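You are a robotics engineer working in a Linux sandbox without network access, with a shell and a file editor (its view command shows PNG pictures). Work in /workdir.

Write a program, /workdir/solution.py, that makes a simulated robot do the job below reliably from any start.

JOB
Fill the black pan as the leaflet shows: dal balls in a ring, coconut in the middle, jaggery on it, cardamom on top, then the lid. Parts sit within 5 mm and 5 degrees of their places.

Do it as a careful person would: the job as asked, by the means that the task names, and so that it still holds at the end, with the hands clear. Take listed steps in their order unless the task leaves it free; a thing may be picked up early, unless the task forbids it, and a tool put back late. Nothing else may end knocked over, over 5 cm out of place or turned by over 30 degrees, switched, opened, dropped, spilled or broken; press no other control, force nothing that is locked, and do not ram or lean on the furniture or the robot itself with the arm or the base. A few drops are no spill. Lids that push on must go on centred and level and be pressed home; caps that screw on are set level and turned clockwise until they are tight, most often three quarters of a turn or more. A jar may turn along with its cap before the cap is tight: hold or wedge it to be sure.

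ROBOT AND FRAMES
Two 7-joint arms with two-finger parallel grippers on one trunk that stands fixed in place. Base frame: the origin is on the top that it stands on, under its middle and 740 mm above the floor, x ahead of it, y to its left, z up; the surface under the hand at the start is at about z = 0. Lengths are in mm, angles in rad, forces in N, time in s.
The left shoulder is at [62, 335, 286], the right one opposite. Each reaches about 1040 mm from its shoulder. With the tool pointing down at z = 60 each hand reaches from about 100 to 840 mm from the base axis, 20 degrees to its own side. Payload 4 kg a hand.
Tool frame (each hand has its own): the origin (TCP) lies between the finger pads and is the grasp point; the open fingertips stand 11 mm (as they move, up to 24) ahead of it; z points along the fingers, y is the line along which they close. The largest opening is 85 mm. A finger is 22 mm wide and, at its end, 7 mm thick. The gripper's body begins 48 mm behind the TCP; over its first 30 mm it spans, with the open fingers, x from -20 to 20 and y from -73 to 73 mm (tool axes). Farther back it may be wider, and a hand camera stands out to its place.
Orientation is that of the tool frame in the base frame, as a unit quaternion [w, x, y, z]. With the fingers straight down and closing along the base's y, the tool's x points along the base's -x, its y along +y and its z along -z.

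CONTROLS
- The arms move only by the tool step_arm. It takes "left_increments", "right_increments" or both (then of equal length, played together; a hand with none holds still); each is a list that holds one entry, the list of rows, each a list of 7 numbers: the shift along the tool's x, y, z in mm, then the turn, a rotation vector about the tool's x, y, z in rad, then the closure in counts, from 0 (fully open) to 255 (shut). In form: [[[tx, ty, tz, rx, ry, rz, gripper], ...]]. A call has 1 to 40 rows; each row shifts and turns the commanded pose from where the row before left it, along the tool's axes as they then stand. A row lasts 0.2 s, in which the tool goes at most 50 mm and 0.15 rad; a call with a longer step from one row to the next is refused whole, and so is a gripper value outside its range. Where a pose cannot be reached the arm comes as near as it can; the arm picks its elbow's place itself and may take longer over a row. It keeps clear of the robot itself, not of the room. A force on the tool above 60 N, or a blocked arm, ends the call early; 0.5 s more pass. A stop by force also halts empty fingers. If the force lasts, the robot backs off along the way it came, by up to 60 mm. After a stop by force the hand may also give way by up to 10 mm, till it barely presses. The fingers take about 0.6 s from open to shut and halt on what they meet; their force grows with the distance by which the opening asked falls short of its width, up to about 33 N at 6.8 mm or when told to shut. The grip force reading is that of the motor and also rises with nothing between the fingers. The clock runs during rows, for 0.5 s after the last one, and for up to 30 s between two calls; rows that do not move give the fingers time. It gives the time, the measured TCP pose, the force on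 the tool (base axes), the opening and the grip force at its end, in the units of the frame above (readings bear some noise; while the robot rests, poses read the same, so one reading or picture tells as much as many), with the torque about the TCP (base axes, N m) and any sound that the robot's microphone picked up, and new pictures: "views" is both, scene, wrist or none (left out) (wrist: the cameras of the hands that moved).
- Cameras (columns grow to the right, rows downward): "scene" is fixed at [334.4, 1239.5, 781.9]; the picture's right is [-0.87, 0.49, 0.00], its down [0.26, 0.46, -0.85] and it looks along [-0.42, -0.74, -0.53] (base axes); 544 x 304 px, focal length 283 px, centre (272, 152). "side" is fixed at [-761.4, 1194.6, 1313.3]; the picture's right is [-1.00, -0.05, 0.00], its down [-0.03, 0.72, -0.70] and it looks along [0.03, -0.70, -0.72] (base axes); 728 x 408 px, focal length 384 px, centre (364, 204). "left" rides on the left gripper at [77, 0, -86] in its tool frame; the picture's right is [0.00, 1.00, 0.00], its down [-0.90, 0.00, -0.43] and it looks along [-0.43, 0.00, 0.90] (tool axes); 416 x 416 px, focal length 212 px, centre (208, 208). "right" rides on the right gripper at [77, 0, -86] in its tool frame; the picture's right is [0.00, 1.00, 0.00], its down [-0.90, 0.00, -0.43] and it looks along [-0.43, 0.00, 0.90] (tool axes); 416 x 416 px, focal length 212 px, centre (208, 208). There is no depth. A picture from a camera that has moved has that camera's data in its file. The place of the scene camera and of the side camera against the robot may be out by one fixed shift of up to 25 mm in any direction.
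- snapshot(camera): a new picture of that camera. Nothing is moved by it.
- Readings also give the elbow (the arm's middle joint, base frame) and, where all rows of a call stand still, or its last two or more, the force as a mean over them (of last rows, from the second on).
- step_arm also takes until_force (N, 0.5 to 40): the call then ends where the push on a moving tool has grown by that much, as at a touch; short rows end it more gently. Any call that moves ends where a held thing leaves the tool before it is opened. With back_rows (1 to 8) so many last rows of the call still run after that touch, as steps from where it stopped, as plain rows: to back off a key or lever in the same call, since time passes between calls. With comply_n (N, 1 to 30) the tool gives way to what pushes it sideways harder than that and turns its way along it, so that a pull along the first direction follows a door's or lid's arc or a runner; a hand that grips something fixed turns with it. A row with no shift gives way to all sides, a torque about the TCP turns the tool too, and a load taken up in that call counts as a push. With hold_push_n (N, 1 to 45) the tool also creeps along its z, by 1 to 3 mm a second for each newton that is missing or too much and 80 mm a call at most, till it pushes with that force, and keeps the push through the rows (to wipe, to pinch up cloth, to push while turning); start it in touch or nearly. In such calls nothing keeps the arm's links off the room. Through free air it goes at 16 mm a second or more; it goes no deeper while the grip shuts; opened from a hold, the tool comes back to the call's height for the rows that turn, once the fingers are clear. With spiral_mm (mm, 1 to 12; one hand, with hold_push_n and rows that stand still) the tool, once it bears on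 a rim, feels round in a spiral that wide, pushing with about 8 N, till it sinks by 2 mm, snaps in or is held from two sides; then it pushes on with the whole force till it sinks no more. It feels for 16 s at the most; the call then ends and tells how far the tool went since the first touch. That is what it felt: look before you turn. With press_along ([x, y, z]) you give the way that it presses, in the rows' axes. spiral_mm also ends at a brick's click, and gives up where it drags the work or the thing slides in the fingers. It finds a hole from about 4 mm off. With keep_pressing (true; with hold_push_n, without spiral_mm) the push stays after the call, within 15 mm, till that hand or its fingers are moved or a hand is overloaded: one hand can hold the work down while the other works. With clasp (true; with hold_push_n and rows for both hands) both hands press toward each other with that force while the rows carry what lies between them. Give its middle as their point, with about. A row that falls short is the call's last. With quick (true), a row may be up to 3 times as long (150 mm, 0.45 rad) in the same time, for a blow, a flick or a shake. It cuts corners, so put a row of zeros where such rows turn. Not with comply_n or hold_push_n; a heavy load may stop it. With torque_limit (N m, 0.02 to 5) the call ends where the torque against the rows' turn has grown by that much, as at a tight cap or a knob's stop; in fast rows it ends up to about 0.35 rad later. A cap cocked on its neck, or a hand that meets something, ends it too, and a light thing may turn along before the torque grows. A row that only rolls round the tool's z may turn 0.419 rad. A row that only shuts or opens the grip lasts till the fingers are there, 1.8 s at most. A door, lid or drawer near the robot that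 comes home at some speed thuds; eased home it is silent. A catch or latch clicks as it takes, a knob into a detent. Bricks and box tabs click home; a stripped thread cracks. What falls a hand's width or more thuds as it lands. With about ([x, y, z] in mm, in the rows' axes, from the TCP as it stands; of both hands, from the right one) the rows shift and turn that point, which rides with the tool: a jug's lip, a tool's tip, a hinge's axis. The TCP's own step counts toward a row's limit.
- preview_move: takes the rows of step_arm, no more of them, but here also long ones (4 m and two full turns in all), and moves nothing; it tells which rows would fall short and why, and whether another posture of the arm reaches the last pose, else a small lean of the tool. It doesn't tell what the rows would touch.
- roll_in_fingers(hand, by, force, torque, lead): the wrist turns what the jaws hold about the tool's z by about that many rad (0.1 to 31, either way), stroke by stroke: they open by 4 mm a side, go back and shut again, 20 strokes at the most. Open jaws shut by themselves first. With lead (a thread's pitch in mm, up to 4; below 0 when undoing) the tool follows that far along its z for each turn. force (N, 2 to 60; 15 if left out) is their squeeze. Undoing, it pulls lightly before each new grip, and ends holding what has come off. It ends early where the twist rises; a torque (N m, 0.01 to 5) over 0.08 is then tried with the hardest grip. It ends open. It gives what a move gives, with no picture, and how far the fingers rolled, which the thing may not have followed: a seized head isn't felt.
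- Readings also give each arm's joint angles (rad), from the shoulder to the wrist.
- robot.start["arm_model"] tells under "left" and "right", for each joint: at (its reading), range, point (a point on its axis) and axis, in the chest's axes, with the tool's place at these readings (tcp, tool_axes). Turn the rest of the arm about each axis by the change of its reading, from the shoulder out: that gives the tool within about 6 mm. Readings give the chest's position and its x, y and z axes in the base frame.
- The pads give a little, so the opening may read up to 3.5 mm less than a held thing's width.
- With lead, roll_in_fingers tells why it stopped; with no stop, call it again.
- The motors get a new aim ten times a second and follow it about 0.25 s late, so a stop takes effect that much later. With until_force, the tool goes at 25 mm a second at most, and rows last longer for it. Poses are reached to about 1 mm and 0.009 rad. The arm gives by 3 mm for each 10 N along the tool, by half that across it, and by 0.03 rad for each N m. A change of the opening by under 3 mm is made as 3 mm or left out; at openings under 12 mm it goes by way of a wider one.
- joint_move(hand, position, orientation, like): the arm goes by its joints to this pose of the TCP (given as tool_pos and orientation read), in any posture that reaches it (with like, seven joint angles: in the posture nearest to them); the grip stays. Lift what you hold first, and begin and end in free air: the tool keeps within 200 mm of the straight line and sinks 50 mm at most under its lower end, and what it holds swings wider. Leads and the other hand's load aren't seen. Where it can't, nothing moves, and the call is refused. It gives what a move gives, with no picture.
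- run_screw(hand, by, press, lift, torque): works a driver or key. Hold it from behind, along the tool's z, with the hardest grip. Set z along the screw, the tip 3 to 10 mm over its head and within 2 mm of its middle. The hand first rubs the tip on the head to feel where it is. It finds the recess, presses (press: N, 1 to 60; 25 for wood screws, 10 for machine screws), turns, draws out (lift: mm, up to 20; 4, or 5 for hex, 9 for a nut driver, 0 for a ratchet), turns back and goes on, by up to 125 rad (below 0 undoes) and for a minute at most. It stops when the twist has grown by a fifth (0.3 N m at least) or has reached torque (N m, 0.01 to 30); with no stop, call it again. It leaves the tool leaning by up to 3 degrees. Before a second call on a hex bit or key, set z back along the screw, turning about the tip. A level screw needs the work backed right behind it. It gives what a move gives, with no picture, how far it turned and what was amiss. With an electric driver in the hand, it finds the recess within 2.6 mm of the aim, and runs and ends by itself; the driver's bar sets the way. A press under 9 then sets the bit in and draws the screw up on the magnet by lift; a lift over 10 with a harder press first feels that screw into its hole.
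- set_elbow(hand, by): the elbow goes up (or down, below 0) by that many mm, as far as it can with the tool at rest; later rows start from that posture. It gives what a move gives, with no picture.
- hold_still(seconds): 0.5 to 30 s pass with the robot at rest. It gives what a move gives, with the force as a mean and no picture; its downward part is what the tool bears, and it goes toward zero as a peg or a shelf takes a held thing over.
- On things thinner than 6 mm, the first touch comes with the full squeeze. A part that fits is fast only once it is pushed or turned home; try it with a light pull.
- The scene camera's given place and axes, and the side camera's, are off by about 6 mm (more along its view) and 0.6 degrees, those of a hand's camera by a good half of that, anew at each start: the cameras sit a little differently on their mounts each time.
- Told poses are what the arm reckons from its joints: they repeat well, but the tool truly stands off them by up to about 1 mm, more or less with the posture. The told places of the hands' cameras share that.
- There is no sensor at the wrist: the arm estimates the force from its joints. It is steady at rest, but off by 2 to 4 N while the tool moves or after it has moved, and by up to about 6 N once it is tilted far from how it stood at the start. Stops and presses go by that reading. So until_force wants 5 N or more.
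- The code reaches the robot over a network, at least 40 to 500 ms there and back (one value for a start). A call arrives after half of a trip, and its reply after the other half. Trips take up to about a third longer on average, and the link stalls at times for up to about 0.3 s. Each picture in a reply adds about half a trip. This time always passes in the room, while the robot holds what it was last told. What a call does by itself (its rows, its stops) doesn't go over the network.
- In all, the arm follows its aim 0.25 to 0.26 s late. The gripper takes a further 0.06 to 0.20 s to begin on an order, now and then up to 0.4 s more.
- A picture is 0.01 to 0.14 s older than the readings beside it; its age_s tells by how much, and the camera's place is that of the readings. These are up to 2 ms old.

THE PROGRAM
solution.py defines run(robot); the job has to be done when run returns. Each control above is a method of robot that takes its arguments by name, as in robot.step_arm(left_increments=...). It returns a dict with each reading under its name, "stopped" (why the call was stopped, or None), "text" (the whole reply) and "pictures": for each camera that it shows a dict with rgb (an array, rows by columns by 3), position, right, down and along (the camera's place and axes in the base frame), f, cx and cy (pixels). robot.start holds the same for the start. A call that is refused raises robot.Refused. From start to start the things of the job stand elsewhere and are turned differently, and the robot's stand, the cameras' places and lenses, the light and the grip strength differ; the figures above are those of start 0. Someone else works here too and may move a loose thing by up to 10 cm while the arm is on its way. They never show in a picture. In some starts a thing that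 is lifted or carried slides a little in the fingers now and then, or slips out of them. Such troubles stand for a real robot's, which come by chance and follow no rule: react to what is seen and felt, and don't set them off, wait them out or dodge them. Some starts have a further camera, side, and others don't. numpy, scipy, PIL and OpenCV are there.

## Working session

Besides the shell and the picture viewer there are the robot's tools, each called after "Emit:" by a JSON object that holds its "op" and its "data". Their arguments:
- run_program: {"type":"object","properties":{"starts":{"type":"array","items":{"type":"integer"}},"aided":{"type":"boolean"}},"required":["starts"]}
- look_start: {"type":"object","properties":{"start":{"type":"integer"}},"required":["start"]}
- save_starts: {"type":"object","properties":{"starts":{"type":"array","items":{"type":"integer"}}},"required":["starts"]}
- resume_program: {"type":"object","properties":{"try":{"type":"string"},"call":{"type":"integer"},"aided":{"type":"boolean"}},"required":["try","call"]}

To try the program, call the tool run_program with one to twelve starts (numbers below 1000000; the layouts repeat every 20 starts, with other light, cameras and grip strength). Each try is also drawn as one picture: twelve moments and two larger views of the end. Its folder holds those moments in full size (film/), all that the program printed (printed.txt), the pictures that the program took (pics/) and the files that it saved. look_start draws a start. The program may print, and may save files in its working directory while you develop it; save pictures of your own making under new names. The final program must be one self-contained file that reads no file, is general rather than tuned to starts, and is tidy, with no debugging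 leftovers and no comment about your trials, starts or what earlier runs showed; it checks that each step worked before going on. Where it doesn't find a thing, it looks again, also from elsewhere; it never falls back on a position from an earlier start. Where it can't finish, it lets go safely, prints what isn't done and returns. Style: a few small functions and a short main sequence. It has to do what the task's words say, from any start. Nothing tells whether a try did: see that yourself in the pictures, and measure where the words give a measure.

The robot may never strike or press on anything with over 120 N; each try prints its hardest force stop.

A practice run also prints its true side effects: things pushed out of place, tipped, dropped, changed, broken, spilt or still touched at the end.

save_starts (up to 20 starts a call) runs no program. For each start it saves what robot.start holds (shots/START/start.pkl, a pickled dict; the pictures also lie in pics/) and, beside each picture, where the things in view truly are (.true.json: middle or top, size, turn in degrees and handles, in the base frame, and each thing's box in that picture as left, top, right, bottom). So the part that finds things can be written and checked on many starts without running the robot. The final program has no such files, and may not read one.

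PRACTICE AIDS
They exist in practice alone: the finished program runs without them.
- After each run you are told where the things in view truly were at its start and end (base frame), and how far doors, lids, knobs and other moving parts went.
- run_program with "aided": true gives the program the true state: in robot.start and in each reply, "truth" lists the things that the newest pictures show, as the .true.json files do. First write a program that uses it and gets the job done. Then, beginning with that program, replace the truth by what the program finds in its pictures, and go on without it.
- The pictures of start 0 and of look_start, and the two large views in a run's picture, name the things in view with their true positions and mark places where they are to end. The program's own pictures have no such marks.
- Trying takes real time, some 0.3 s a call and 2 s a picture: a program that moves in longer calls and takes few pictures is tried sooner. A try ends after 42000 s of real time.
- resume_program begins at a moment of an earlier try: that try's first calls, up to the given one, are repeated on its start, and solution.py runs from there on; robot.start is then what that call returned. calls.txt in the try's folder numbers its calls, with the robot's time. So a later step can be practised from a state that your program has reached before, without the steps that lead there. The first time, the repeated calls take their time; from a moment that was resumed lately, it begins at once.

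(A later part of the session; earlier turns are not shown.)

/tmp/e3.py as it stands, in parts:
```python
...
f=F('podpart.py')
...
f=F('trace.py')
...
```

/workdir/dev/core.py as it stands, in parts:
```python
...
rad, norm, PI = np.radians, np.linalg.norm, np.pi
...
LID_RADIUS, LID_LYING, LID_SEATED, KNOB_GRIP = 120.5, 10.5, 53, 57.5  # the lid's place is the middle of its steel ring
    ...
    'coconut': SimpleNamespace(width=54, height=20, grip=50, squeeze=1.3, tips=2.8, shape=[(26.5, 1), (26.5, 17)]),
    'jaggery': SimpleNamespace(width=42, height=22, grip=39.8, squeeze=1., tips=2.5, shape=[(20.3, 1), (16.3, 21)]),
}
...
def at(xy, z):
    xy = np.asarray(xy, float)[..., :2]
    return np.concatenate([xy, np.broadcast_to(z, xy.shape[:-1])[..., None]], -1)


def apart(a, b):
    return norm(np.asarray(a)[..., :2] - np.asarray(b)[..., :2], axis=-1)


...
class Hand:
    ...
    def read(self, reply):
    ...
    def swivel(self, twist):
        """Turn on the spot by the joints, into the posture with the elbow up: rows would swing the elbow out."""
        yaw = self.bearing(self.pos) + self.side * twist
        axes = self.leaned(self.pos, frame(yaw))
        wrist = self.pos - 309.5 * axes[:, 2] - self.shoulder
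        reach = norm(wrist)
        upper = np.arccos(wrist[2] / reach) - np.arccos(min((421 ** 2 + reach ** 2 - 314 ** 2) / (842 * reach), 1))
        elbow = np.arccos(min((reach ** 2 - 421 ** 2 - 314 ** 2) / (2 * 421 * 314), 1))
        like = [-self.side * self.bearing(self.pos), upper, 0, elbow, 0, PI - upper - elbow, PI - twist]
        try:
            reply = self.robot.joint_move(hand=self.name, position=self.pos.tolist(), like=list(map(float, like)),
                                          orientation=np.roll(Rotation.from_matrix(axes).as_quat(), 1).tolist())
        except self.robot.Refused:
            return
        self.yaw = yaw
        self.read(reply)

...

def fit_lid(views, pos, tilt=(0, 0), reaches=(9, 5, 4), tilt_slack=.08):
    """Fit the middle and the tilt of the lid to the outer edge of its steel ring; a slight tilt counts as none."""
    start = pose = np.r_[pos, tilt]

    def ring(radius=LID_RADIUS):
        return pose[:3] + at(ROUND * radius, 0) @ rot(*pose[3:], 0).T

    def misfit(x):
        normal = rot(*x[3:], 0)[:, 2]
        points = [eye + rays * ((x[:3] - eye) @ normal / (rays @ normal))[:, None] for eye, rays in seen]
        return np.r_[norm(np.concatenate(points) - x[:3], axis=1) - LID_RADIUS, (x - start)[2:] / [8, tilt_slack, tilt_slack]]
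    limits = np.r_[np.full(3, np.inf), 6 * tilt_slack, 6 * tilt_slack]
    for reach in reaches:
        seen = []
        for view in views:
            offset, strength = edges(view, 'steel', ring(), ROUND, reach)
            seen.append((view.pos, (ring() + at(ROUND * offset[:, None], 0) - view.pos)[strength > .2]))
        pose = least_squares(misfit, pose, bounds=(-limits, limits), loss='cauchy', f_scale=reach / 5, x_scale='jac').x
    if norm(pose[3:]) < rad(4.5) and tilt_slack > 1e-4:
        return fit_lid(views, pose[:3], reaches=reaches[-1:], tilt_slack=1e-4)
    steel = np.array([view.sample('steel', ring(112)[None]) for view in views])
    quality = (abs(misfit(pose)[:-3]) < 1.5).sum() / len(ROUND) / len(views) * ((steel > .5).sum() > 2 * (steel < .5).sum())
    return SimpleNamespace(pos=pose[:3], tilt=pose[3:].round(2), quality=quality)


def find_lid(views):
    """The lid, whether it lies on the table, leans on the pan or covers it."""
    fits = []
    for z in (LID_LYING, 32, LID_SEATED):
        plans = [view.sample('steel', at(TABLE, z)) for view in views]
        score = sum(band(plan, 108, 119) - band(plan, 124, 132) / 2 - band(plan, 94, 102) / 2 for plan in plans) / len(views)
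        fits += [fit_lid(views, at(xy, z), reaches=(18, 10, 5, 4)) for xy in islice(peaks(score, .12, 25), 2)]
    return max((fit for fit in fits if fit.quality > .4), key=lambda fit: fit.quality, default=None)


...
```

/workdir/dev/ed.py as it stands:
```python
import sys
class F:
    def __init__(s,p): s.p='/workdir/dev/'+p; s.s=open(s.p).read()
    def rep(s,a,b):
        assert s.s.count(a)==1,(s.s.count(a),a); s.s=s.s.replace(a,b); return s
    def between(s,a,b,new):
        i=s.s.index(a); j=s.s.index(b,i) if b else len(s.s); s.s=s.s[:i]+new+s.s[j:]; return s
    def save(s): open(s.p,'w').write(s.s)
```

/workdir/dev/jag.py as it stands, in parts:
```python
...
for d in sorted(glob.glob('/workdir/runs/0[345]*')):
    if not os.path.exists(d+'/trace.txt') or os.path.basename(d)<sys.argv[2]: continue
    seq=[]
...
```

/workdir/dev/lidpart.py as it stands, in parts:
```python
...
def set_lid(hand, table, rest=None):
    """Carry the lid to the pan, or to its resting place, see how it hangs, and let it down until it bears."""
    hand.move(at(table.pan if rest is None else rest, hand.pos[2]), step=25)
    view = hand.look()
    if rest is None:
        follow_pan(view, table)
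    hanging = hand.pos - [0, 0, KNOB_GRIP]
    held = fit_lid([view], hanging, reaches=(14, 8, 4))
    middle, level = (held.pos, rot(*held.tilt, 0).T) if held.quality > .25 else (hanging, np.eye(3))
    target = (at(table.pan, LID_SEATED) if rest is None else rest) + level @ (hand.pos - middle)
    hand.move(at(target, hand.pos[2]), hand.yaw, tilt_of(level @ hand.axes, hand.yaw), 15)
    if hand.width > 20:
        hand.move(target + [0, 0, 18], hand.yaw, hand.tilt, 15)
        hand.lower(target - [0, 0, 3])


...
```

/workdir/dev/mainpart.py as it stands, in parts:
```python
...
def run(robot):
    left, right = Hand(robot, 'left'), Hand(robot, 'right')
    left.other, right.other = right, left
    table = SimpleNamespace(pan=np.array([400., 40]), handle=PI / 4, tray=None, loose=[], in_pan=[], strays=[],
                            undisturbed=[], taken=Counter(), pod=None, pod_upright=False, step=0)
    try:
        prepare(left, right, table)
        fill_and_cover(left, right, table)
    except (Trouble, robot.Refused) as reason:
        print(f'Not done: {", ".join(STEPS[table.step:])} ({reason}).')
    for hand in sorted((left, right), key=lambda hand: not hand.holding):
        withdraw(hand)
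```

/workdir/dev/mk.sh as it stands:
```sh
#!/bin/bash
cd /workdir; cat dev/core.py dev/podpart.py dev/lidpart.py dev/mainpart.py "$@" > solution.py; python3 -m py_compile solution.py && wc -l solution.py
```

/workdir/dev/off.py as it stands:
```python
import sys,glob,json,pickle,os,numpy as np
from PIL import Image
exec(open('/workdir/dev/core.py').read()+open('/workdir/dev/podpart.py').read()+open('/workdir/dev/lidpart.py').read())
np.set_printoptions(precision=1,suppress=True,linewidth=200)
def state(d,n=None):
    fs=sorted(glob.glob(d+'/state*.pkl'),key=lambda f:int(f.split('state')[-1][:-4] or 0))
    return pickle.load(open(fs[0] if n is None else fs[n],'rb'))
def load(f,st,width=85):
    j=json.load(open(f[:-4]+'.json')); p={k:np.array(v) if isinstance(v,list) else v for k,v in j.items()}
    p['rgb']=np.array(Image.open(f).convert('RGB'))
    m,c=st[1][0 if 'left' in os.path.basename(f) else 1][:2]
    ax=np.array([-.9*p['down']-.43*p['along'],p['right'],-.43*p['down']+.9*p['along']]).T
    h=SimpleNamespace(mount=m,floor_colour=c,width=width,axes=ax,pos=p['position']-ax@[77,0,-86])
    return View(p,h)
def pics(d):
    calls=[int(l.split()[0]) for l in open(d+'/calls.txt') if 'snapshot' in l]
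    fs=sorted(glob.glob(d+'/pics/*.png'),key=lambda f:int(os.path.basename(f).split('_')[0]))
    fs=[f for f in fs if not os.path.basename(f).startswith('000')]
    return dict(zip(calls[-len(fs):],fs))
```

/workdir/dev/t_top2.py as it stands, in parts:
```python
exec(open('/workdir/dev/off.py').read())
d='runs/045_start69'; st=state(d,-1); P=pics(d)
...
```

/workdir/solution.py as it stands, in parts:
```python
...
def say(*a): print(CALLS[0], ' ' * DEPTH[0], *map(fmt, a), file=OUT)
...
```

View /tmp/l1.png

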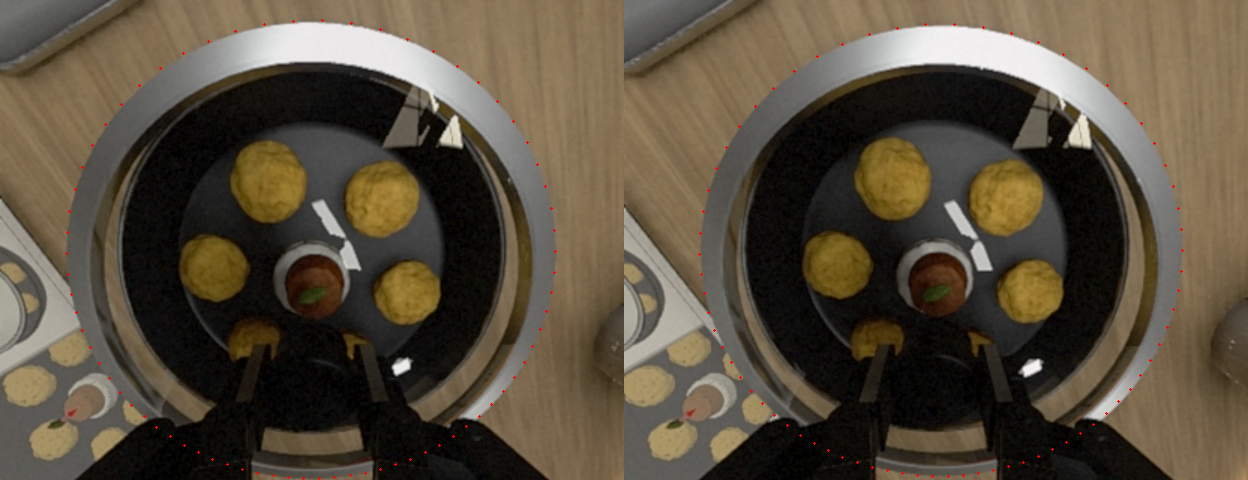

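```bash
cd /workdir; cat > /tmp/l2.py <<'E'
src=open('/workdir/dev/off.py').read()
exec(src)
import re
code=open('/workdir/dev/core.py').read(); a=code.index('def fit_lid'); b=code.index('def find_lid')
exec(code[a:b].replace('def fit_lid','def free_lid').replace('< rad(4.5)','< -1'))
for d in sorted(glob.glob('runs/04[1459]_*')+glob.glob('runs/054_*')):
    P=pics(d); L=open(d+'/trace.txt').read().split('\n'); out=[]
    for i,l in enumerate(L):
        m=re.match(r'(\d+) +take_lid .* True',l)
        if not m: continue
        k=min(k for k in P if k>int(m[1])); st=state(d,-1)
        v=load(P[k],st,35.6); j=json.load(open(P[k][:-4]+'.json'))
        ax=np.array([-.9*np.array(j['down'])-.43*np.array(j['along']),j['right'],-.43*np.array(j['down'])+.9*np.array(j['along'])]).T
        tcp=np.array(j['position'])-ax@[77,0,-86]
        h=free_lid([v],tcp-[0,0,KNOB_GRIP],reaches=(14,8,4))
        tl=ax.T@at(h.tilt,0)*57.3; off=ax.T@(h.pos-tcp)
        out.append('t(%.0f,%.0f) o(%.0f,%.0f,%.0f)'%(tl[0],tl[1],*off))
    if out: print(d[5:].replace('start',''),' '.join(out),end=' | ')
E
python3 /tmp/l2.py 2>&1 | fold -w 220
```

```text
041_12 t(-0,-0) o(0,-1,58) | 041_41 t(0,-2) o(3,-0,59) | 041_42 t(-0,-0) o(1,1,57) | 041_43 t(-2,-0) o(-0,-1,58) | 041_44 t(-1,-0) o(-1,-1,58) | 041_47 t(-0,-1) o(2,0,58) | 041_50 t(-1,-1) o(1,-0,58) | 041_53 t(-1,-0) o(
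1,-1,59) | 041_54 t(-1,-0) o(-1,-0,58) | 041_57 t(-1,-2) o(1,-0,57) | 044_60 t(-1,-1) o(-0,0,58) | 044_65 t(0,0) o(-0,-0,58) | 044_66 t(-1,-1) o(-0,-1,57) | 044_72 t(-1,-1) o(0,-0,59) | 044_75 t(-1,-1) o(-1,-1,58) | 045_
81 t(-1,-2) o(0,1,62) | 045_83 t(-1,0) o(-0,-1,57) | 045_86 t(-1,-1) o(1,-1,59) | 045_87 t(-1,-0) o(0,-0,59) | 045_90 t(-0,-1) o(0,-0,58) | 045_94 t(10,2) o(-13,17,52) t(0,1) o(0,-1,58) t(-1,-1) o(0,-1,58) | 045_96 t(-0,
-1) o(-0,0,58) | 045_98 t(0,0) o(1,-0,58) | 049_101 t(-1,-1) o(1,1,57) | 049_103 t(0,-1) o(1,0,58) | 049_105 t(-1,-0) o(-0,-0,57) | 049_107 t(-1,-1) o(0,-0,57) | 049_109 t(0,0) o(-1,1,58) | 049_110 t(0,0) o(-1,-1,59) | 0
49_114 t(-0,-0) o(0,-1,59) | 049_116 t(0,-1) o(0,0,57) | 049_118 t(-2,-1) o(-1,-0,57) | 054_100 t(-3,-2) o(0,1,59) | 054_102 t(-1,-0) o(0,-1,60) | 054_104 t(-1,-1) o(1,-1,57) | 054_106 t(-1,-1) o(-1,-0,58) | 054_108 t(-1
,-1) o(-0,-0,57) | 054_111 t(-1,-1) o(1,0,57) | 054_112 t(-0,-0) o(-1,0,57) | 054_113 t(-0,-0) o(0,-1,58) | 054_115 t(-1,-1) o(1,-1,58) | 054_116 t(0,-1) o(1,0,58) t(-0,1) o(-1,-1,58) t(-1,-1) o(1,1,60) | 054_117 t(-1,-1
) o(2,0,62) | 054_119 t(-2,-1) o(2,-0,58) | 
```

```bash
cd /workdir; cat > /tmp/l3.py <<'E'
exec(open('/workdir/dev/off.py').read())
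import re
S=[]
for d in sorted(glob.glob('runs/04[1459]_*')+glob.glob('runs/054_*')):
    P=pics(d)
    for l in open(d+'/trace.txt'):
        m=re.match(r'(\d+) +take_lid .* True',l)
        if not m: continue
        k=min(k for k in P if k>int(m[1])); st=state(d,-1)
        v=load(P[k],st,35.6); j=json.load(open(P[k][:-4]+'.json'))
        ax=np.array([-.902*np.array(j['down'])-.431*np.array(j['along']),j['right'],-.431*np.array(j['down'])+.902*np.array(j['along'])]).T
        S.append((d[5:]+'@%d'%k,v,np.array(j['position'])-ax@[77,0,-86]))
rng=np.random.default_rng(0)
for reaches in ((14,8,4),(8,5,4),(5,4)):
    bad=[]
    for name,v,tcp in S:
        n=0; ex=None
        for _ in range(4):
            h=fit_lid([v],tcp-[0,0,KNOB_GRIP]+rng.normal(0,.7,3),reaches=reaches)
            if h.tilt.any() or apart(h.pos,tcp)>4: n+=1; ex=(h.pos-tcp,h.tilt*57.3,round(h.quality,2))
        if n: bad.append((name,n,ex))
    print(reaches,*bad,sep='\n   ')
E
python3 /tmp/l3.py 2>&1 | cut -c1-170; grep -A22 -m1 "take_lid" runs/045_start94/trace.txt | grep -v elbow | cut -c1-140
```

```text
(14, 8, 4)
   ('045_start94@415', 3, (array([ -4.3,  20.4, -52.4]), array([-8.6, -6.3]), np.float64(0.33)))
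   ('054_start102@336', 2, (array([ -4. ,  20.7, -54.3]), array([-9.2, -6.9]), np.float64(0.0)))
(8, 5, 4)
(5, 4)
   ('054_start100@383', 1, (array([ -2. ,   3.6, -58.7]), array([0., 0.]), np.float64(0.51)))
   ('054_start117@371', 1, (array([ -4.5,   0.6, -59.6]), array([ 1.7, -4.6]), np.float64(0.49)))
412   take_lid (L T <pos=[364.7 319.7  11.9] tilt=[-0.  0.] quality=0.88>) -> True
419    STOP 2 (left hand): the force on the tool changed by as much as was asked; 
420    STOP 2 (left hand): the force on the tool changed by as much as was asked; 
420    short L [386.9   2.3  97.3] [ 0.5 -1.2 19.7] {'until_force': 6}
420   set_lid (L T None) -> None
421   grip 70 69.90 0.00 [387.7   1.9 117. ] 47 j3 -0.12
429   locate_lid (L T [387.4   1.1 117. ]) -> <pos=[383.1  14.2  57.1] tilt=[-0.1 -0. ] quality=0.76>
434    grip 0 35.70 43.50 [382.1  18.9 114.1] 26 j3 0.07
436   take_lid (L T <pos=[383.1  14.2  57.1] tilt=[-0.1 -0. ] quality=0.76>) -> True
442    STOP 5 (left hand): the force on the tool changed by as much as was asked; 
443    STOP 1 (left hand): the force on the tool changed by as much as was asked; 
443    short L [364.  322.2  65.1] [ 0.1 -0.6  3.1] {'until_force': 6}
443   set_lid (L T [364.7 319.7  10.5]) -> None
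444   grip 70 70.50 0.00 [364.  321.7  67.9] 26 j3 0.05
452   locate_lid (L T [364.1 321.6  68.2]) -> <pos=[363.  321.2  11.4] tilt=[-0.  0.] quality=0.91>
452  cover (L T) -> False
457     pan [377.3  30.3] 44.96 off [0.8 2.  0.5 0.2 1.9 0.5 0.4 0.6] 
460   pod_from_above (R T [383.9  25.3   4.9]) -> <pos=[377.   30.2  46.9] axis=0.01>
460      truth ([375.0, 30.0, 51.0], 90.0, 0)
460  locate_pod (R T) -> <pos=[377.   30.2  46.9] axis=0.01>
468   locate_lid (L T [377.3 320.3]) -> <pos=[363.4 321.3  11.9] tilt=[-0. -0.] quality=0.91>
471   take_lid (L T <pos=[363.4 321.3  11.9] tilt=[-0. -0.] quality=0.91>) -> False
```

```bash
cd /workdir; python3 - <<'E'
import sys; sys.path.insert(0,'dev')
from ed import F
F('lidpart.py').rep("    held = fit_lid([view], hanging, reaches=(14, 8, 4))\n","    held = max((fit_lid([view], hanging, reaches=reaches) for reaches in ((8, 5, 4), (14, 8, 4))), key=lambda fit: fit.quality)\n").rep("if held.quality > .25 else","if held.quality > .4 else").save()
F('core.py').rep("grip=39.8, squeeze=1.,","grip=39.8, squeeze=1.2,").save()
F('mainpart.py').rep("except (Trouble, robot.Refused) as reason","except (Trouble, robot.Refused, ValueError) as reason").save()
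E
cat >> /tmp/l3.py <<'E'
q=[]
for name,v,tcp in S:
    for _ in range(3):
        hanging=tcp-[0,0,KNOB_GRIP]+rng.normal(0,.7,3)
        h=max((fit_lid([v], hanging, reaches=r) for r in ((8,5,4),(14,8,4))), key=lambda f:f.quality); q.append((h.quality,apart(h.pos,tcp),norm(h.tilt)))
q=np.array(q); print('final',np.round(q.min(0),2).tolist(),np.round(q.max(0),2).tolist())
E
sed -i 's/^for reaches in ((14,8,4),(8,5,4),(5,4)):/for reaches in ():/' /tmp/l3.py; python3 /tmp/l3.py
dev/mk.sh; python3 -m pyflakes solution.py 2>&1 | head; python3 - <<'E'
import ast,re
s=open('/workdir/solution.py').read(); t=ast.parse(s)
names=[n.name for n in ast.walk(t) if isinstance(n,(ast.FunctionDef,ast.ClassDef))]+[x.id for n in t.body if isinstance(n,ast.Assign) for x in ast.walk(n) if isinstance(x,ast.Name) and isinstance(x.ctx,ast.Store)]
print('unused',[n for n in names if len(re.findall(r'\b'+n+r'\b',s))<2])
print('max line',max(map(len,s.split('\n'))), [w for w in ('open(','pickle','truth','say(','start 0','TODO') if w in s])
print(*[l.strip()[l.strip().index('#'):] for l in s.split('\n') if '#' in l and '---' not in l],sep='\n')
E
```

```text
final [0.36, 0.14, 0.0] [0.67, 3.84, 0.0]
1209 solution.py
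python3.13: No module named pyflakes
unused []
max line 127 []
# The leaflet's layout, about the pan's middle and from the direction of its handle.
# Shapes are lists of (radius, height) rings.
# the lid's place is the middle of its steel ring
# grip: the opening at which the pads press lightly, with the force squeeze; tips: their height over the base
# seen from the side, its dark foot looks narrower than it is
# from the shoulder, with the fingers down
# measured miss allowed for a part just set down, and for one that was accepted
# a ball that comes to rest on a slant has its base uppermost
# from rest to rest
# a jump in the edge is the side of a finger
```

```bash
cd /workdir; cp solution.py dev/final_055.py; md5sum solution.py
```

```text
c0ded632fad2e999a2f9709fe0b33ba0  solution.py
```

Emit:
{"op": "run_program", "data": {"starts": [1000,1002,1004,1006,1008,1010,1012,1014,1016,1018]}}

```text
start 1000: the program ran to its end; ended at 692 s after 390 calls; force stops 0; side effects: none; picture: runs/055_start1000/film.png
truly, at the start (base frame, mm): black puran pan middle [404.0, 67.0, 25.0], turned -90.0 degrees; dal ball middle [274.0, -159.0, 21.0], turned 88.0 degrees; dal ball middle [272.0, -234.0, 21.0], turned 138.0 degrees; dal ball middle [349.0, -162.0, 21.0], turned -172.0 degrees; dal ball middle [347.0, -237.0, 21.0], turned -122.0 degrees; dal ball middle [424.0, -164.0, 21.0], turned -72.0 degrees; dal ball middle [421.0, -239.0, 21.0], turned -22.0 degrees; coconut cake middle [408.0, -339.0, 14.0], turned 88.0 degrees; jaggery block middle [322.0, -313.0, 15.0], turned 88.0 degrees; large cardamom middle [269.0, -332.0, 8.0], turned 67.0 degrees; glass lid middle [358.0, 322.0, 34.0], turned -90.0 degrees; puran leaflet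 middle [644.0, -96.0, 133.0], turned -90.0 degrees; ingredient tray middle [346.0, -262.0, 9.0], turned -92.0 degrees; orange t-shirt middle [377.0, -568.0, 36.0], its own corners (two of the hem, then the upper outer ends) [[373.0, -489.0, 5.0], [381.0, -561.0, 5.0], [279.0, -617.0, 5.0], [454.0, -513.0, 5.0]], the middle of its top edge [355.0, -652.0, 9.0], 21% lying open
truly, at the end (base frame, mm): black puran pan middle [346.0, 105.0, 25.0], turned -88.0 degrees; dal ball middle [371.0, 104.0, 22.0], turned 124.0 degrees; dal ball middle [253.0, 31.0, 22.0], turned -154.0 degrees; dal ball middle [311.0, 139.0, 22.0], turned 150.0 degrees; dal ball middle [315.0, 0.0, 22.0], turned -158.0 degrees; dal ball middle [251.0, 101.0, 22.0], turned -100.0 degrees; dal ball middle [373.0, 38.0, 22.0], turned -27.0 degrees; coconut cake middle [312.0, 69.0, 15.0], turned 138.0 degrees; jaggery block middle [310.0, 69.0, 36.0], turned 142.0 degrees; glass lid middle [314.0, 69.0, 76.0], turned -89.0 degrees; orange t-shirt middle [377.0, -568.0, 36.0], its own corners (two of the hem, then the upper outer ends) [[373.0, -489.0, 5.0], [381.0, -561.0, 5.0], [279.0, -617.0, 5.0], [454.0, -513.0, 5.0]], the middle of its top edge [355.0, -652.0, 9.0], 21% lying open; washing basket middle [368.0, -565.0, 40.0], turned 180.0 degrees; red napkin middle [393.0, 579.0, 15.0], its own corners [[360.0, 549.0, 1.0], [303.0, 609.0, 7.0], [362.0, 640.0, 3.0], [485.0, 483.0, 1.0]], 33% lying open; ingredient tray middle [348.0, -262.0, 9.0], turned -92.0 degrees

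start 1002: the program ran to its end; ended at 1573 s after 789 calls; force stops 0; side effects: none; picture: runs/055_start1002/film.png
truly, at the start (base frame, mm): black puran pan middle [402.0, 64.0, 25.0], turned -91.0 degrees; dal ball middle [283.0, -160.0, 21.0], turned 90.0 degrees; dal ball middle [283.0, -235.0, 21.0], turned 140.0 degrees; dal ball middle [358.0, -160.0, 21.0], turned -170.0 degrees; dal ball middle [358.0, -235.0, 21.0], turned -120.0 degrees; dal ball middle [433.0, -160.0, 21.0], turned -70.0 degrees; dal ball middle [433.0, -235.0, 21.0], turned -20.0 degrees; coconut cake middle [423.0, -335.0, 14.0], turned 90.0 degrees; jaggery block middle [336.0, -312.0, 15.0], turned 90.0 degrees; large cardamom middle [334.0, -381.0, 8.0], turned 141.0 degrees; glass lid middle [360.0, 319.0, 34.0], turned -91.0 degrees; puran leaflet middle [640.0, -104.0, 133.0], turned -91.0 degrees; ingredient tray middle [358.0, -260.0, 9.0], turned -90.0 degrees; orange t-shirt middle [378.0, -568.0, 36.0], its own corners (two of the hem, then the upper outer ends) [[373.0, -489.0, 5.0], [381.0, -561.0, 5.0], [279.0, -617.0, 5.0], [454.0, -513.0, 5.0]], the middle of its top edge [355.0, -652.0, 9.0], 21% lying open; washing basket middle [368.0, -565.0, 40.0], turned -180.0 degrees
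truly, at the end (base frame, mm): black puran pan middle [402.0, 64.0, 25.0], turned -91.0 degrees; dal ball middle [367.0, 100.0, 22.0], turned -4.0 degrees; dal ball middle [306.0, -6.0, 22.0], turned -160.0 degrees; dal ball middle [306.0, 64.0, 22.0], turned -152.0 degrees; dal ball middle [366.0, -40.0, 22.0], turned -154.0 degrees; dal ball middle [427.0, 62.0, 22.0], turned -47.0 degrees; dal ball middle [427.0, -6.0, 22.0], turned -23.0 degrees; coconut cake middle [365.0, 30.0, 15.0], turned 130.0 degrees; jaggery block middle [364.0, 30.0, 36.0], turned 137.0 degrees; glass lid middle [360.0, 319.0, 34.0], turned -91.0 degrees; orange t-shirt middle [379.0, -577.0, 36.0], its own corners (two of the hem, then the upper outer ends) [[373.0, -498.0, 5.0], [383.0, -570.0, 5.0], [282.0, -629.0, 5.0], [455.0, -520.0, 5.0]], the middle of its top edge [358.0, -662.0, 9.0], 21% lying open; washing basket middle [370.0, -574.0, 40.0], turned -179.0 degrees; red napkin middle [393.0, 579.0, 15.0], its own corners [[360.0, 550.0, 1.0], [303.0, 609.0, 7.0], [362.0, 640.0, 3.0], [485.0, 483.0, 1.0]], 33% lying open; ingredient tray middle [357.0, -272.0, 9.0], turned -89.0 degrees
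Not done: cardamom, lid (the cardamom could not be brought to its place).

start 1004: the program ran to its end; ended at 718 s after 374 calls; force stops 0; side effects: none; picture: runs/055_start1004/film.png
truly, at the start (base frame, mm): black puran pan middle [358.0, 113.0, 25.0], turned -90.0 degrees; dal ball middle [226.0, -115.0, 21.0], turned 90.0 degrees; dal ball middle [225.0, -190.0, 21.0], turned 140.0 degrees; dal ball middle [301.0, -115.0, 21.0], turned -170.0 degrees; dal ball middle [300.0, -190.0, 21.0], turned -120.0 degrees; dal ball middle [376.0, -116.0, 21.0], turned -70.0 degrees; dal ball middle [375.0, -191.0, 21.0], turned -20.0 degrees; coconut cake middle [365.0, -291.0, 14.0], turned 90.0 degrees; jaggery block middle [278.0, -267.0, 15.0], turned 90.0 degrees; large cardamom middle [324.0, -372.0, 9.0], turned 2.0 degrees; glass lid middle [315.0, 368.0, 34.0], turned -90.0 degrees; puran leaflet middle [596.0, -54.0, 133.0], turned -90.0 degrees; ingredient tray middle [300.0, -215.0, 9.0], turned -90.0 degrees; orange t-shirt middle [328.0, -518.0, 36.0], its own corners (two of the hem, then the upper outer ends) [[323.0, -439.0, 5.0], [331.0, -511.0, 5.0], [229.0, -567.0, 5.0], [404.0, -463.0, 5.0]], the middle of its top edge [305.0, -602.0, 9.0], 21% lying open
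truly, at the end (base frame, mm): black puran pan middle [358.0, 113.0, 25.0], turned -90.0 degrees; dal ball middle [383.0, 111.0, 22.0], turned 122.0 degrees; dal ball middle [263.0, 42.0, 22.0], turned 171.0 degrees; dal ball middle [323.0, 149.0, 22.0], turned 149.0 degrees; dal ball middle [322.0, 9.0, 22.0], turned -168.0 degrees; dal ball middle [263.0, 113.0, 22.0], turned -99.0 degrees; dal ball middle [381.0, 44.0, 22.0], turned -26.0 degrees; coconut cake middle [321.0, 77.0, 15.0], turned 138.0 degrees; jaggery block middle [321.0, 77.0, 36.0], turned 91.0 degrees; glass lid middle [323.0, 76.0, 76.0], turned -90.0 degrees; orange t-shirt middle [328.0, -518.0, 36.0], its own corners (two of the hem, then the upper outer ends) [[323.0, -439.0, 5.0], [331.0, -511.0, 5.0], [229.0, -567.0, 5.0], [404.0, -463.0, 5.0]], the middle of its top edge [305.0, -602.0, 9.0], 21% lying open; washing basket middle [318.0, -515.0, 40.0], turned -180.0 degrees; red napkin middle [343.0, 629.0, 15.0], its own corners [[310.0, 600.0, 1.0], [253.0, 659.0, 7.0], [312.0, 690.0, 3.0], [435.0, 533.0, 1.0]], 33% lying open; ingredient tray middle [300.0, -215.0, 9.0], turned -90.0 degrees

start 1006: the program ran to its end; ended at 632 s after 364 calls; force stops 0; side effects: none; picture: runs/055_start1006/film.png
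truly, at the start (base frame, mm): black puran pan middle [403.0, 85.0, 25.0], turned -90.0 degrees; dal ball middle [267.0, -168.0, 21.0], turned 94.0 degrees; dal ball middle [272.0, -243.0, 21.0], turned 144.0 degrees; dal ball middle [341.0, -162.0, 21.0], turned -166.0 degrees; dal ball middle [347.0, -237.0, 21.0], turned -116.0 degrees; dal ball middle [416.0, -157.0, 21.0], turned -66.0 degrees; dal ball middle [422.0, -231.0, 21.0], turned -16.0 degrees; coconut cake middle [420.0, -332.0, 14.0], turned 94.0 degrees; jaggery block middle [331.0, -316.0, 15.0], turned 94.0 degrees; large cardamom middle [333.0, -385.0, 8.0], turned 137.0 degrees; glass lid middle [358.0, 340.0, 34.0], turned -90.0 degrees; ingredient tray middle [349.0, -262.0, 9.0], turned -86.0 degrees; puran leaflet middle [643.0, -80.0, 133.0], turned -90.0 degrees; orange t-shirt middle [377.0, -568.0, 36.0], its own corners (two of the hem, then the upper outer ends) [[373.0, -489.0, 5.0], [381.0, -561.0, 5.0], [279.0, -617.0, 5.0], [454.0, -513.0, 5.0]], the middle of its top edge [355.0, -652.0, 9.0], 21% lying open; washing basket middle [368.0, -565.0, 40.0], turned 180.0 degrees
truly, at the end (base frame, mm): black puran pan middle [403.0, 85.0, 25.0], turned -90.0 degrees; dal ball middle [308.0, 85.0, 22.0], turned 66.0 degrees; dal ball middle [428.0, 15.0, 22.0], turned 137.0 degrees; dal ball middle [369.0, 119.0, 22.0], turned 150.0 degrees; dal ball middle [369.0, -18.0, 22.0], turned -158.0 degrees; dal ball middle [428.0, 83.0, 22.0], turned -42.0 degrees; dal ball middle [308.0, 15.0, 22.0], turned 43.0 degrees; coconut cake middle [367.0, 50.0, 15.0], turned 146.0 degrees; jaggery block middle [365.0, 51.0, 36.0], turned 143.0 degrees; glass lid middle [370.0, 50.0,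 76.0], turned -89.0 degrees; orange t-shirt middle [377.0, -568.0, 36.0], its own corners (two of the hem, then the upper outer ends) [[373.0, -489.0, 5.0], [381.0, -561.0, 5.0], [279.0, -617.0, 5.0], [454.0, -513.0, 5.0]], the middle of its top edge [355.0, -652.0, 9.0], 21% lying open; washing basket middle [368.0, -565.0, 40.0], turned 180.0 degrees; red napkin middle [393.0, 579.0, 15.0], its own corners [[360.0, 549.0, 1.0], [303.0, 609.0, 7.0], [362.0, 640.0, 3.0], [485.0, 483.0, 1.0]], 33% lying open; ingredient tray middle [349.0, -262.0, 9.0], turned -86.0 degrees

start 1008: the program ran to its end; ended at 803 s after 423 calls; force stops 0; side effects: none; picture: runs/055_start1008/film.png
truly, at the start (base frame, mm): black puran pan middle [411.0, 118.0, 25.0], turned -92.0 degrees; dal ball middle [286.0, -121.0, 21.0], turned 89.0 degrees; dal ball middle [284.0, -196.0, 21.0], turned 139.0 degrees; dal ball middle [361.0, -123.0, 21.0], turned -171.0 degrees; dal ball middle [359.0, -198.0, 21.0], turned -121.0 degrees; dal ball middle [436.0, -125.0, 21.0], turned -71.0 degrees; dal ball middle [434.0, -200.0, 21.0], turned -21.0 degrees; coconut cake middle [422.0, -299.0, 14.0], turned 89.0 degrees; jaggery block middle [336.0, -275.0, 15.0], turned 89.0 degrees; large cardamom middle [288.0, -303.0, 8.0], turned -110.0 degrees; glass lid middle [373.0, 374.0, 34.0], turned -92.0 degrees; puran leaflet middle [647.0, -53.0, 133.0], turned -92.0 degrees; ingredient tray middle [359.0, -223.0, 9.0], turned -91.0 degrees; orange t-shirt middle [378.0, -518.0, 36.0], its own corners (two of the hem, then the upper outer ends) [[373.0, -439.0, 5.0], [381.0, -511.0, 5.0], [279.0, -567.0, 5.0], [454.0, -463.0, 5.0]], the middle of its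 top edge [355.0, -602.0, 9.0], 21% lying open; washing basket middle [368.0, -515.0, 40.0], turned -180.0 degrees
truly, at the end (base frame, mm): black puran pan middle [411.0, 118.0, 25.0], turned -92.0 degrees; dal ball middle [437.0, 116.0, 22.0], turned 116.0 degrees; dal ball middle [314.0, 49.0, 22.0], turned -157.0 degrees; dal ball middle [378.0, 153.0, 22.0], turned 151.0 degrees; dal ball middle [374.0, 14.0, 22.0], turned -167.0 degrees; dal ball middle [315.0, 120.0, 22.0], turned -59.0 degrees; dal ball middle [434.0, 48.0, 22.0], turned -25.0 degrees; coconut cake middle [374.0, 85.0, 15.0], turned 76.0 degrees; jaggery block middle [374.0, 84.0, 36.0], turned 130.0 degrees; glass lid middle [376.0, 82.0, 76.0], turned -92.0 degrees; orange t-shirt middle [378.0, -518.0, 36.0], its own corners (two of the hem, then the upper outer ends) [[373.0, -439.0, 5.0], [381.0, -511.0, 5.0], [279.0, -567.0, 5.0], [454.0, -463.0, 5.0]], the middle of its top edge [355.0, -602.0, 9.0], 21% lying open; washing basket middle [368.0, -515.0, 40.0], turned -180.0 degrees; red napkin middle [393.0, 629.0, 15.0], its own corners [[360.0, 600.0, 1.0], [303.0, 659.0, 7.0], [362.0, 690.0, 3.0], [485.0, 533.0, 1.0]], 33% lying open; ingredient tray middle [359.0, -223.0, 9.0], turned -91.0 degrees

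start 1010: the program ran to its end; ended at 1177 s after 698 calls; force stops 0; side effects: none; picture: runs/055_start1010/film.png
truly, at the start (base frame, mm): black puran pan middle [411.0, 124.0, 25.0], turned -90.0 degrees; dal ball middle [283.0, -110.0, 21.0], turned 90.0 degrees; dal ball middle [283.0, -185.0, 21.0], turned 140.0 degrees; dal ball middle [358.0, -110.0, 21.0], turned -170.0 degrees; dal ball middle [358.0, -185.0, 21.0], turned -120.0 degrees; dal ball middle [433.0, -110.0, 21.0], turned -70.0 degrees; dal ball middle [433.0, -185.0, 21.0], turned -20.0 degrees; coconut cake middle [423.0, -285.0, 14.0], turned 90.0 degrees; jaggery block middle [336.0, -262.0, 15.0], turned 90.0 degrees; large cardamom middle [267.0, -347.0, 8.0], turned -90.0 degrees; glass lid middle [366.0, 379.0, 34.0], turned -90.0 degrees; ingredient tray middle [358.0, -210.0, 9.0], turned -90.0 degrees; puran leaflet middle [651.0, -41.0, 133.0], turned -90.0 degrees; orange t-shirt middle [378.0, -518.0, 36.0], its own corners (two of the hem, then the upper outer ends) [[373.0, -439.0, 5.0], [381.0, -511.0, 5.0], [279.0, -567.0, 5.0], [454.0, -463.0, 5.0]], the middle of its top edge [355.0, -602.0, 9.0], 21% lying open; washing basket middle [368.0, -515.0, 40.0], turned -180.0 degrees
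truly, at the end (base frame, mm): black puran pan middle [411.0, 124.0, 25.0], turned -90.0 degrees; dal ball middle [436.0, 123.0, 22.0], turned 117.0 degrees; dal ball middle [316.0, 53.0, 22.0], turned -158.0 degrees; dal ball middle [375.0, 160.0, 22.0], turned 151.0 degrees; dal ball middle [376.0, 20.0, 22.0], turned -167.0 degrees; dal ball middle [316.0, 124.0, 22.0], turned -87.0 degrees; dal ball middle [433.0, 54.0, 22.0], turned -55.0 degrees; coconut cake middle [377.0, 92.0, 15.0], turned 72.0 degrees; jaggery block middle [374.0, 90.0, 36.0], turned 128.0 degrees; glass lid middle [377.0, 88.0, 76.0], turned -89.0 degrees; orange t-shirt middle [378.0, -518.0, 36.0], its own corners (two of the hem, then the upper outer ends) [[373.0, -439.0, 5.0], [381.0, -511.0, 5.0], [279.0, -567.0, 5.0], [454.0, -463.0, 5.0]], the middle of its top edge [355.0, -602.0, 9.0], 21% lying open; washing basket middle [368.0, -515.0, 40.0], turned -180.0 degrees; red napkin middle [393.0, 629.0, 15.0], its own corners [[360.0, 600.0, 1.0], [303.0, 659.0, 7.0], [362.0, 690.0, 3.0], [485.0, 533.0, 1.0]], 33% lying open; ingredient tray middle [359.0, -216.0, 9.0], turned -90.0 degrees

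start 1012: the program ran to its end; ended at 684 s after 353 calls; force stops 0; side effects: none; picture: runs/055_start1012/film.png
truly, at the start (base frame, mm): black puran pan middle [360.0, 151.0, 25.0], turned -92.0 degrees; dal ball middle [213.0, -111.0, 21.0], turned 95.0 degrees; dal ball middle [220.0, -186.0, 21.0], turned 145.0 degrees; dal ball middle [288.0, -104.0, 21.0], turned -165.0 degrees; dal ball middle [295.0, -179.0, 21.0], turned -115.0 degrees; dal ball middle [363.0, -98.0, 21.0], turned -65.0 degrees; dal ball middle [370.0, -172.0, 21.0], turned -15.0 degrees; coconut cake middle [368.0, -273.0, 14.0], turned 95.0 degrees; jaggery block middle [280.0, -258.0, 15.0], turned 95.0 degrees; large cardamom middle [313.0, -330.0, 8.0], turned 10.0 degrees; glass lid middle [323.0, 407.0, 34.0], turned -92.0 degrees; puran leaflet middle [596.0, -21.0, 133.0], turned -92.0 degrees; ingredient tray middle [297.0, -204.0, 9.0], turned -85.0 degrees; orange t-shirt middle [328.0, -518.0, 36.0], its own corners (two of the hem, then the upper outer ends) [[323.0, -439.0, 5.0], [331.0, -511.0, 5.0], [229.0, -567.0, 5.0], [404.0, -463.0, 5.0]], the middle of its top edge [305.0, -602.0, 9.0], 21% lying open; washing basket middle [318.0, -515.0, 40.0], turned -180.0 degrees
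truly, at the end (base frame, mm): black puran pan middle [360.0, 151.0, 25.0], turned -92.0 degrees; dal ball middle [266.0, 153.0, 22.0], turned 54.0 degrees; dal ball middle [383.0, 80.0, 22.0], turned 96.0 degrees; dal ball middle [327.0, 186.0, 22.0], turned 154.0 degrees; dal ball middle [323.0, 50.0, 22.0], turned -171.0 degrees; dal ball middle [384.0, 148.0, 22.0], turned -36.0 degrees; dal ball middle [265.0, 83.0, 22.0], turned 42.0 degrees; coconut cake middle [323.0, 116.0, 15.0], turned 132.0 degrees; jaggery block middle [324.0, 115.0, 36.0], turned 137.0 degrees; glass lid middle [326.0, 116.0, 76.0], turned -92.0 degrees; orange t-shirt middle [328.0, -518.0, 36.0], its own corners (two of the hem, then the upper outer ends) [[323.0, -439.0, 5.0], [331.0, -511.0, 5.0], [229.0, -567.0, 5.0], [404.0, -463.0, 5.0]], the middle of its top edge [305.0, -602.0, 9.0], 21% lying open; washing basket middle [318.0, -515.0, 40.0], turned -180.0 degrees; red napkin middle [343.0, 629.0, 15.0], its own corners [[310.0, 600.0, 1.0], [253.0, 659.0, 7.0], [312.0, 690.0, 3.0], [435.0, 533.0, 1.0]], 33% lying open; ingredient tray middle [297.0, -204.0, 9.0], turned -85.0 degrees

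start 1014: the program ran to its end; ended at 938 s after 505 calls; force stops 0; side effects: none; picture: runs/055_start1014/film.png
truly, at the start (base frame, mm): black puran pan middle [410.0, 65.0, 25.0], turned -90.0 degrees; dal ball middle [283.0, -160.0, 21.0], turned 90.0 degrees; dal ball middle [283.0, -235.0, 21.0], turned 140.0 degrees; dal ball middle [358.0, -160.0, 21.0], turned -170.0 degrees; dal ball middle [358.0, -235.0, 21.0], turned -120.0 degrees; dal ball middle [433.0, -160.0, 21.0], turned -70.0 degrees; dal ball middle [433.0, -235.0, 21.0], turned -20.0 degrees; coconut cake middle [423.0, -335.0, 14.0], turned 90.0 degrees; jaggery block middle [336.0, -312.0, 15.0], turned 90.0 degrees; large cardamom middle [335.0, -422.0, 4.0], turned 112.0 degrees; glass lid middle [365.0, 320.0, 34.0], turned -90.0 degrees; puran leaflet middle [651.0, -99.0, 133.0], turned -90.0 degrees; ingredient tray middle [358.0, -260.0, 9.0], turned -90.0 degrees; orange t-shirt middle [377.0, -568.0, 36.0], its own corners (two of the hem, then the upper outer ends) [[373.0, -489.0, 5.0], [381.0, -561.0, 5.0], [279.0, -617.0, 5.0], [454.0, -513.0, 5.0]], the middle of its top edge [355.0, -652.0, 9.0], 21% lying open; washing basket middle [368.0, -565.0, 40.0], turned 180.0 degrees
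truly, at the end (base frame, mm): black puran pan middle [410.0, 65.0, 25.0], turned -90.0 degrees; dal ball middle [435.0, 65.0, 22.0], turned 109.0 degrees; dal ball middle [315.0, -5.0, 22.0], turned -162.0 degrees; dal ball middle [316.0, 63.0, 22.0], turned -152.0 degrees; dal ball middle [376.0, -39.0, 22.0], turned -155.0 degrees; dal ball middle [375.0, 102.0, 22.0], turned -160.0 degrees; dal ball middle [435.0, -5.0, 22.0], turned -14.0 degrees; coconut cake middle [377.0, 30.0, 15.0], turned 79.0 degrees; jaggery block middle [376.0, 30.0, 36.0], turned 135.0 degrees; glass lid middle [375.0, 28.0, 76.0], turned -90.0 degrees; orange t-shirt middle [377.0, -568.0, 36.0], its own corners (two of the hem, then the upper outer ends) [[373.0, -489.0, 5.0], [381.0, -561.0, 5.0], [279.0, -617.0, 5.0], [454.0, -513.0, 5.0]], the middle of its top edge [355.0, -652.0, 9.0], 21% lying open; washing basket middle [368.0, -565.0, 40.0], turned 180.0 degrees; red napkin middle [393.0, 579.0, 15.0], its own corners [[360.0, 549.0, 1.0], [303.0, 609.0, 7.0], [362.0, 640.0, 3.0], [485.0, 483.0, 1.0]], 33% lying open; ingredient tray middle [356.0, -261.0, 9.0], turned -91.0 degrees

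start 1016: the program ran to its end; ended at 1002 s after 478 calls; force stops 0; side effects: none; picture: runs/055_start1016/film.png
truly, at the start (base frame, mm): black puran pan middle [338.0, 203.0, 25.0], turned -91.0 degrees; dal ball middle [233.0, -60.0, 21.0], turned 90.0 degrees; dal ball middle [233.0, -135.0, 21.0], turned 140.0 degrees; dal ball middle [308.0, -60.0, 21.0], turned -170.0 degrees; dal ball middle [308.0, -135.0, 21.0], turned -120.0 degrees; dal ball middle [383.0, -60.0, 21.0], turned -70.0 degrees; dal ball middle [383.0, -135.0, 21.0], turned -20.0 degrees; coconut cake middle [373.0, -235.0, 14.0], turned 90.0 degrees; jaggery block middle [286.0, -212.0, 15.0], turned 90.0 degrees; large cardamom middle [251.0, -321.0, 4.0], turned 73.0 degrees; glass lid middle [298.0, 459.0, 34.0], turned -91.0 degrees; puran leaflet middle [574.0, 33.0, 133.0], turned -91.0 degrees; ingredient tray middle [308.0, -160.0, 9.0], turned -90.0 degrees
truly, at the end (base frame, mm): black puran pan middle [338.0, 203.0, 25.0], turned -91.0 degrees; dal ball middle [362.0, 201.0, 22.0], turned 113.0 degrees; dal ball middle [241.0, 134.0, 22.0], turned -173.0 degrees; dal ball middle [242.0, 204.0, 22.0], turned -146.0 degrees; dal ball middle [362.0, 132.0, 22.0], turned -121.0 degrees; dal ball middle [302.0, 238.0, 22.0], turned -123.0 degrees; dal ball middle [301.0, 100.0, 22.0], turned -71.0 degrees; coconut cake middle [302.0, 168.0, 15.0], turned 106.0 degrees; jaggery block middle [300.0, 168.0, 36.0], turned 127.0 degrees; glass lid middle [303.0, 168.0, 76.0], turned -89.0 degrees; orange t-shirt middle [327.0, -468.0, 36.0], its own corners (two of the hem, then the upper outer ends) [[323.0, -389.0, 5.0], [331.0, -461.0,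 5.0], [229.0, -517.0, 5.0], [404.0, -413.0, 5.0]], the middle of its top edge [305.0, -552.0, 9.0], 21% lying open; washing basket middle [318.0, -465.0, 40.0], turned -180.0 degrees; red napkin middle [343.0, 679.0, 15.0], its own corners [[310.0, 650.0, 1.0], [253.0, 709.0, 7.0], [312.0, 740.0, 3.0], [435.0, 583.0, 1.0]], 33% lying open; ingredient tray middle [308.0, -159.0, 9.0], turned -90.0 degrees

start 1018: the program ran to its end; ended at 644 s after 364 calls; force stops 0; side effects: none; picture: runs/055_start1018/film.png
truly, at the start (base frame, mm): black puran pan middle [409.0, 74.0, 25.0], turned -90.0 degrees; dal ball middle [283.0, -160.0, 21.0], turned 90.0 degrees; dal ball middle [283.0, -235.0, 21.0], turned 140.0 degrees; dal ball middle [358.0, -160.0, 21.0], turned -170.0 degrees; dal ball middle [358.0, -235.0, 21.0], turned -120.0 degrees; dal ball middle [433.0, -160.0, 21.0], turned -70.0 degrees; dal ball middle [433.0, -235.0, 21.0], turned -20.0 degrees; coconut cake middle [423.0, -335.0, 14.0], turned 90.0 degrees; jaggery block middle [336.0, -312.0, 15.0], turned 90.0 degrees; large cardamom middle [414.0, -397.0, 9.0], turned 164.0 degrees; glass lid middle [366.0, 330.0, 34.0], turned -90.0 degrees; ingredient tray middle [358.0, -260.0, 9.0], turned -90.0 degrees; orange t-shirt middle [378.0, -568.0, 36.0], its own corners (two of the hem, then the upper outer ends) [[373.0, -489.0, 5.0], [381.0, -561.0, 5.0], [279.0, -617.0, 5.0], [454.0, -513.0, 5.0]], the middle of its top edge [355.0, -652.0, 9.0], 21% lying open; puran leaflet middle [648.0, -92.0, 133.0], turned -90.0 degrees; washing basket middle [368.0, -565.0, 40.0], turned -180.0 degrees
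truly, at the end (base frame, mm): black puran pan middle [409.0, 74.0, 25.0], turned -90.0 degrees; dal ball middle [314.0, 72.0, 22.0], turned 61.0 degrees; dal ball middle [433.0, 4.0, 22.0], turned 139.0 degrees; dal ball middle [374.0, 109.0, 22.0], turned 145.0 degrees; dal ball middle [374.0, -30.0, 22.0], turned -154.0 degrees; dal ball middle [434.0, 72.0, 22.0], turned -47.0 degrees; dal ball middle [314.0, 4.0, 22.0], turned 39.0 degrees; coconut cake middle [373.0, 38.0, 15.0], turned 130.0 degrees; jaggery block middle [372.0, 38.0, 36.0], turned 137.0 degrees; glass lid middle [373.0, 38.0, 76.0], turned -90.0 degrees; orange t-shirt middle [378.0, -568.0, 36.0], its own corners (two of the hem, then the upper outer ends) [[373.0, -489.0, 5.0], [381.0, -561.0, 5.0], [279.0, -617.0, 5.0], [454.0, -513.0, 5.0]], the middle of its top edge [355.0, -652.0, 9.0], 21% lying open; washing basket middle [368.0, -565.0, 40.0], turned -180.0 degrees; red napkin middle [393.0, 579.0, 15.0], its own corners [[360.0, 550.0, 1.0], [303.0, 609.0, 7.0], [362.0, 640.0, 3.0], [485.0, 483.0, 1.0]], 33% lying open; ingredient tray middle [358.0, -260.0, 9.0], turned -90.0 degrees
```

```bash
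cd /workdir; md5sum solution.py dev/final_055.py; ls runs/055_start1002; cat runs/055_start1002/printed.txt; ls runs/055_start1002/pics | wc -l; tail -5 runs/055_start1002/calls.txt
```

```text
c0ded632fad2e999a2f9709fe0b33ba0  solution.py
c0ded632fad2e999a2f9709fe0b33ba0  dev/final_055.py
calls.txt
film
film.png
pics
printed.txt
solution.py
Not done: cardamom, lid (the cardamom could not be brought to its place).
276
785 1560.7 s step_arm
786 1564.5 s joint_move
787 1570.4 s step_arm
788 1571.4 s set_elbow
789 1573.2 s step_arm
```

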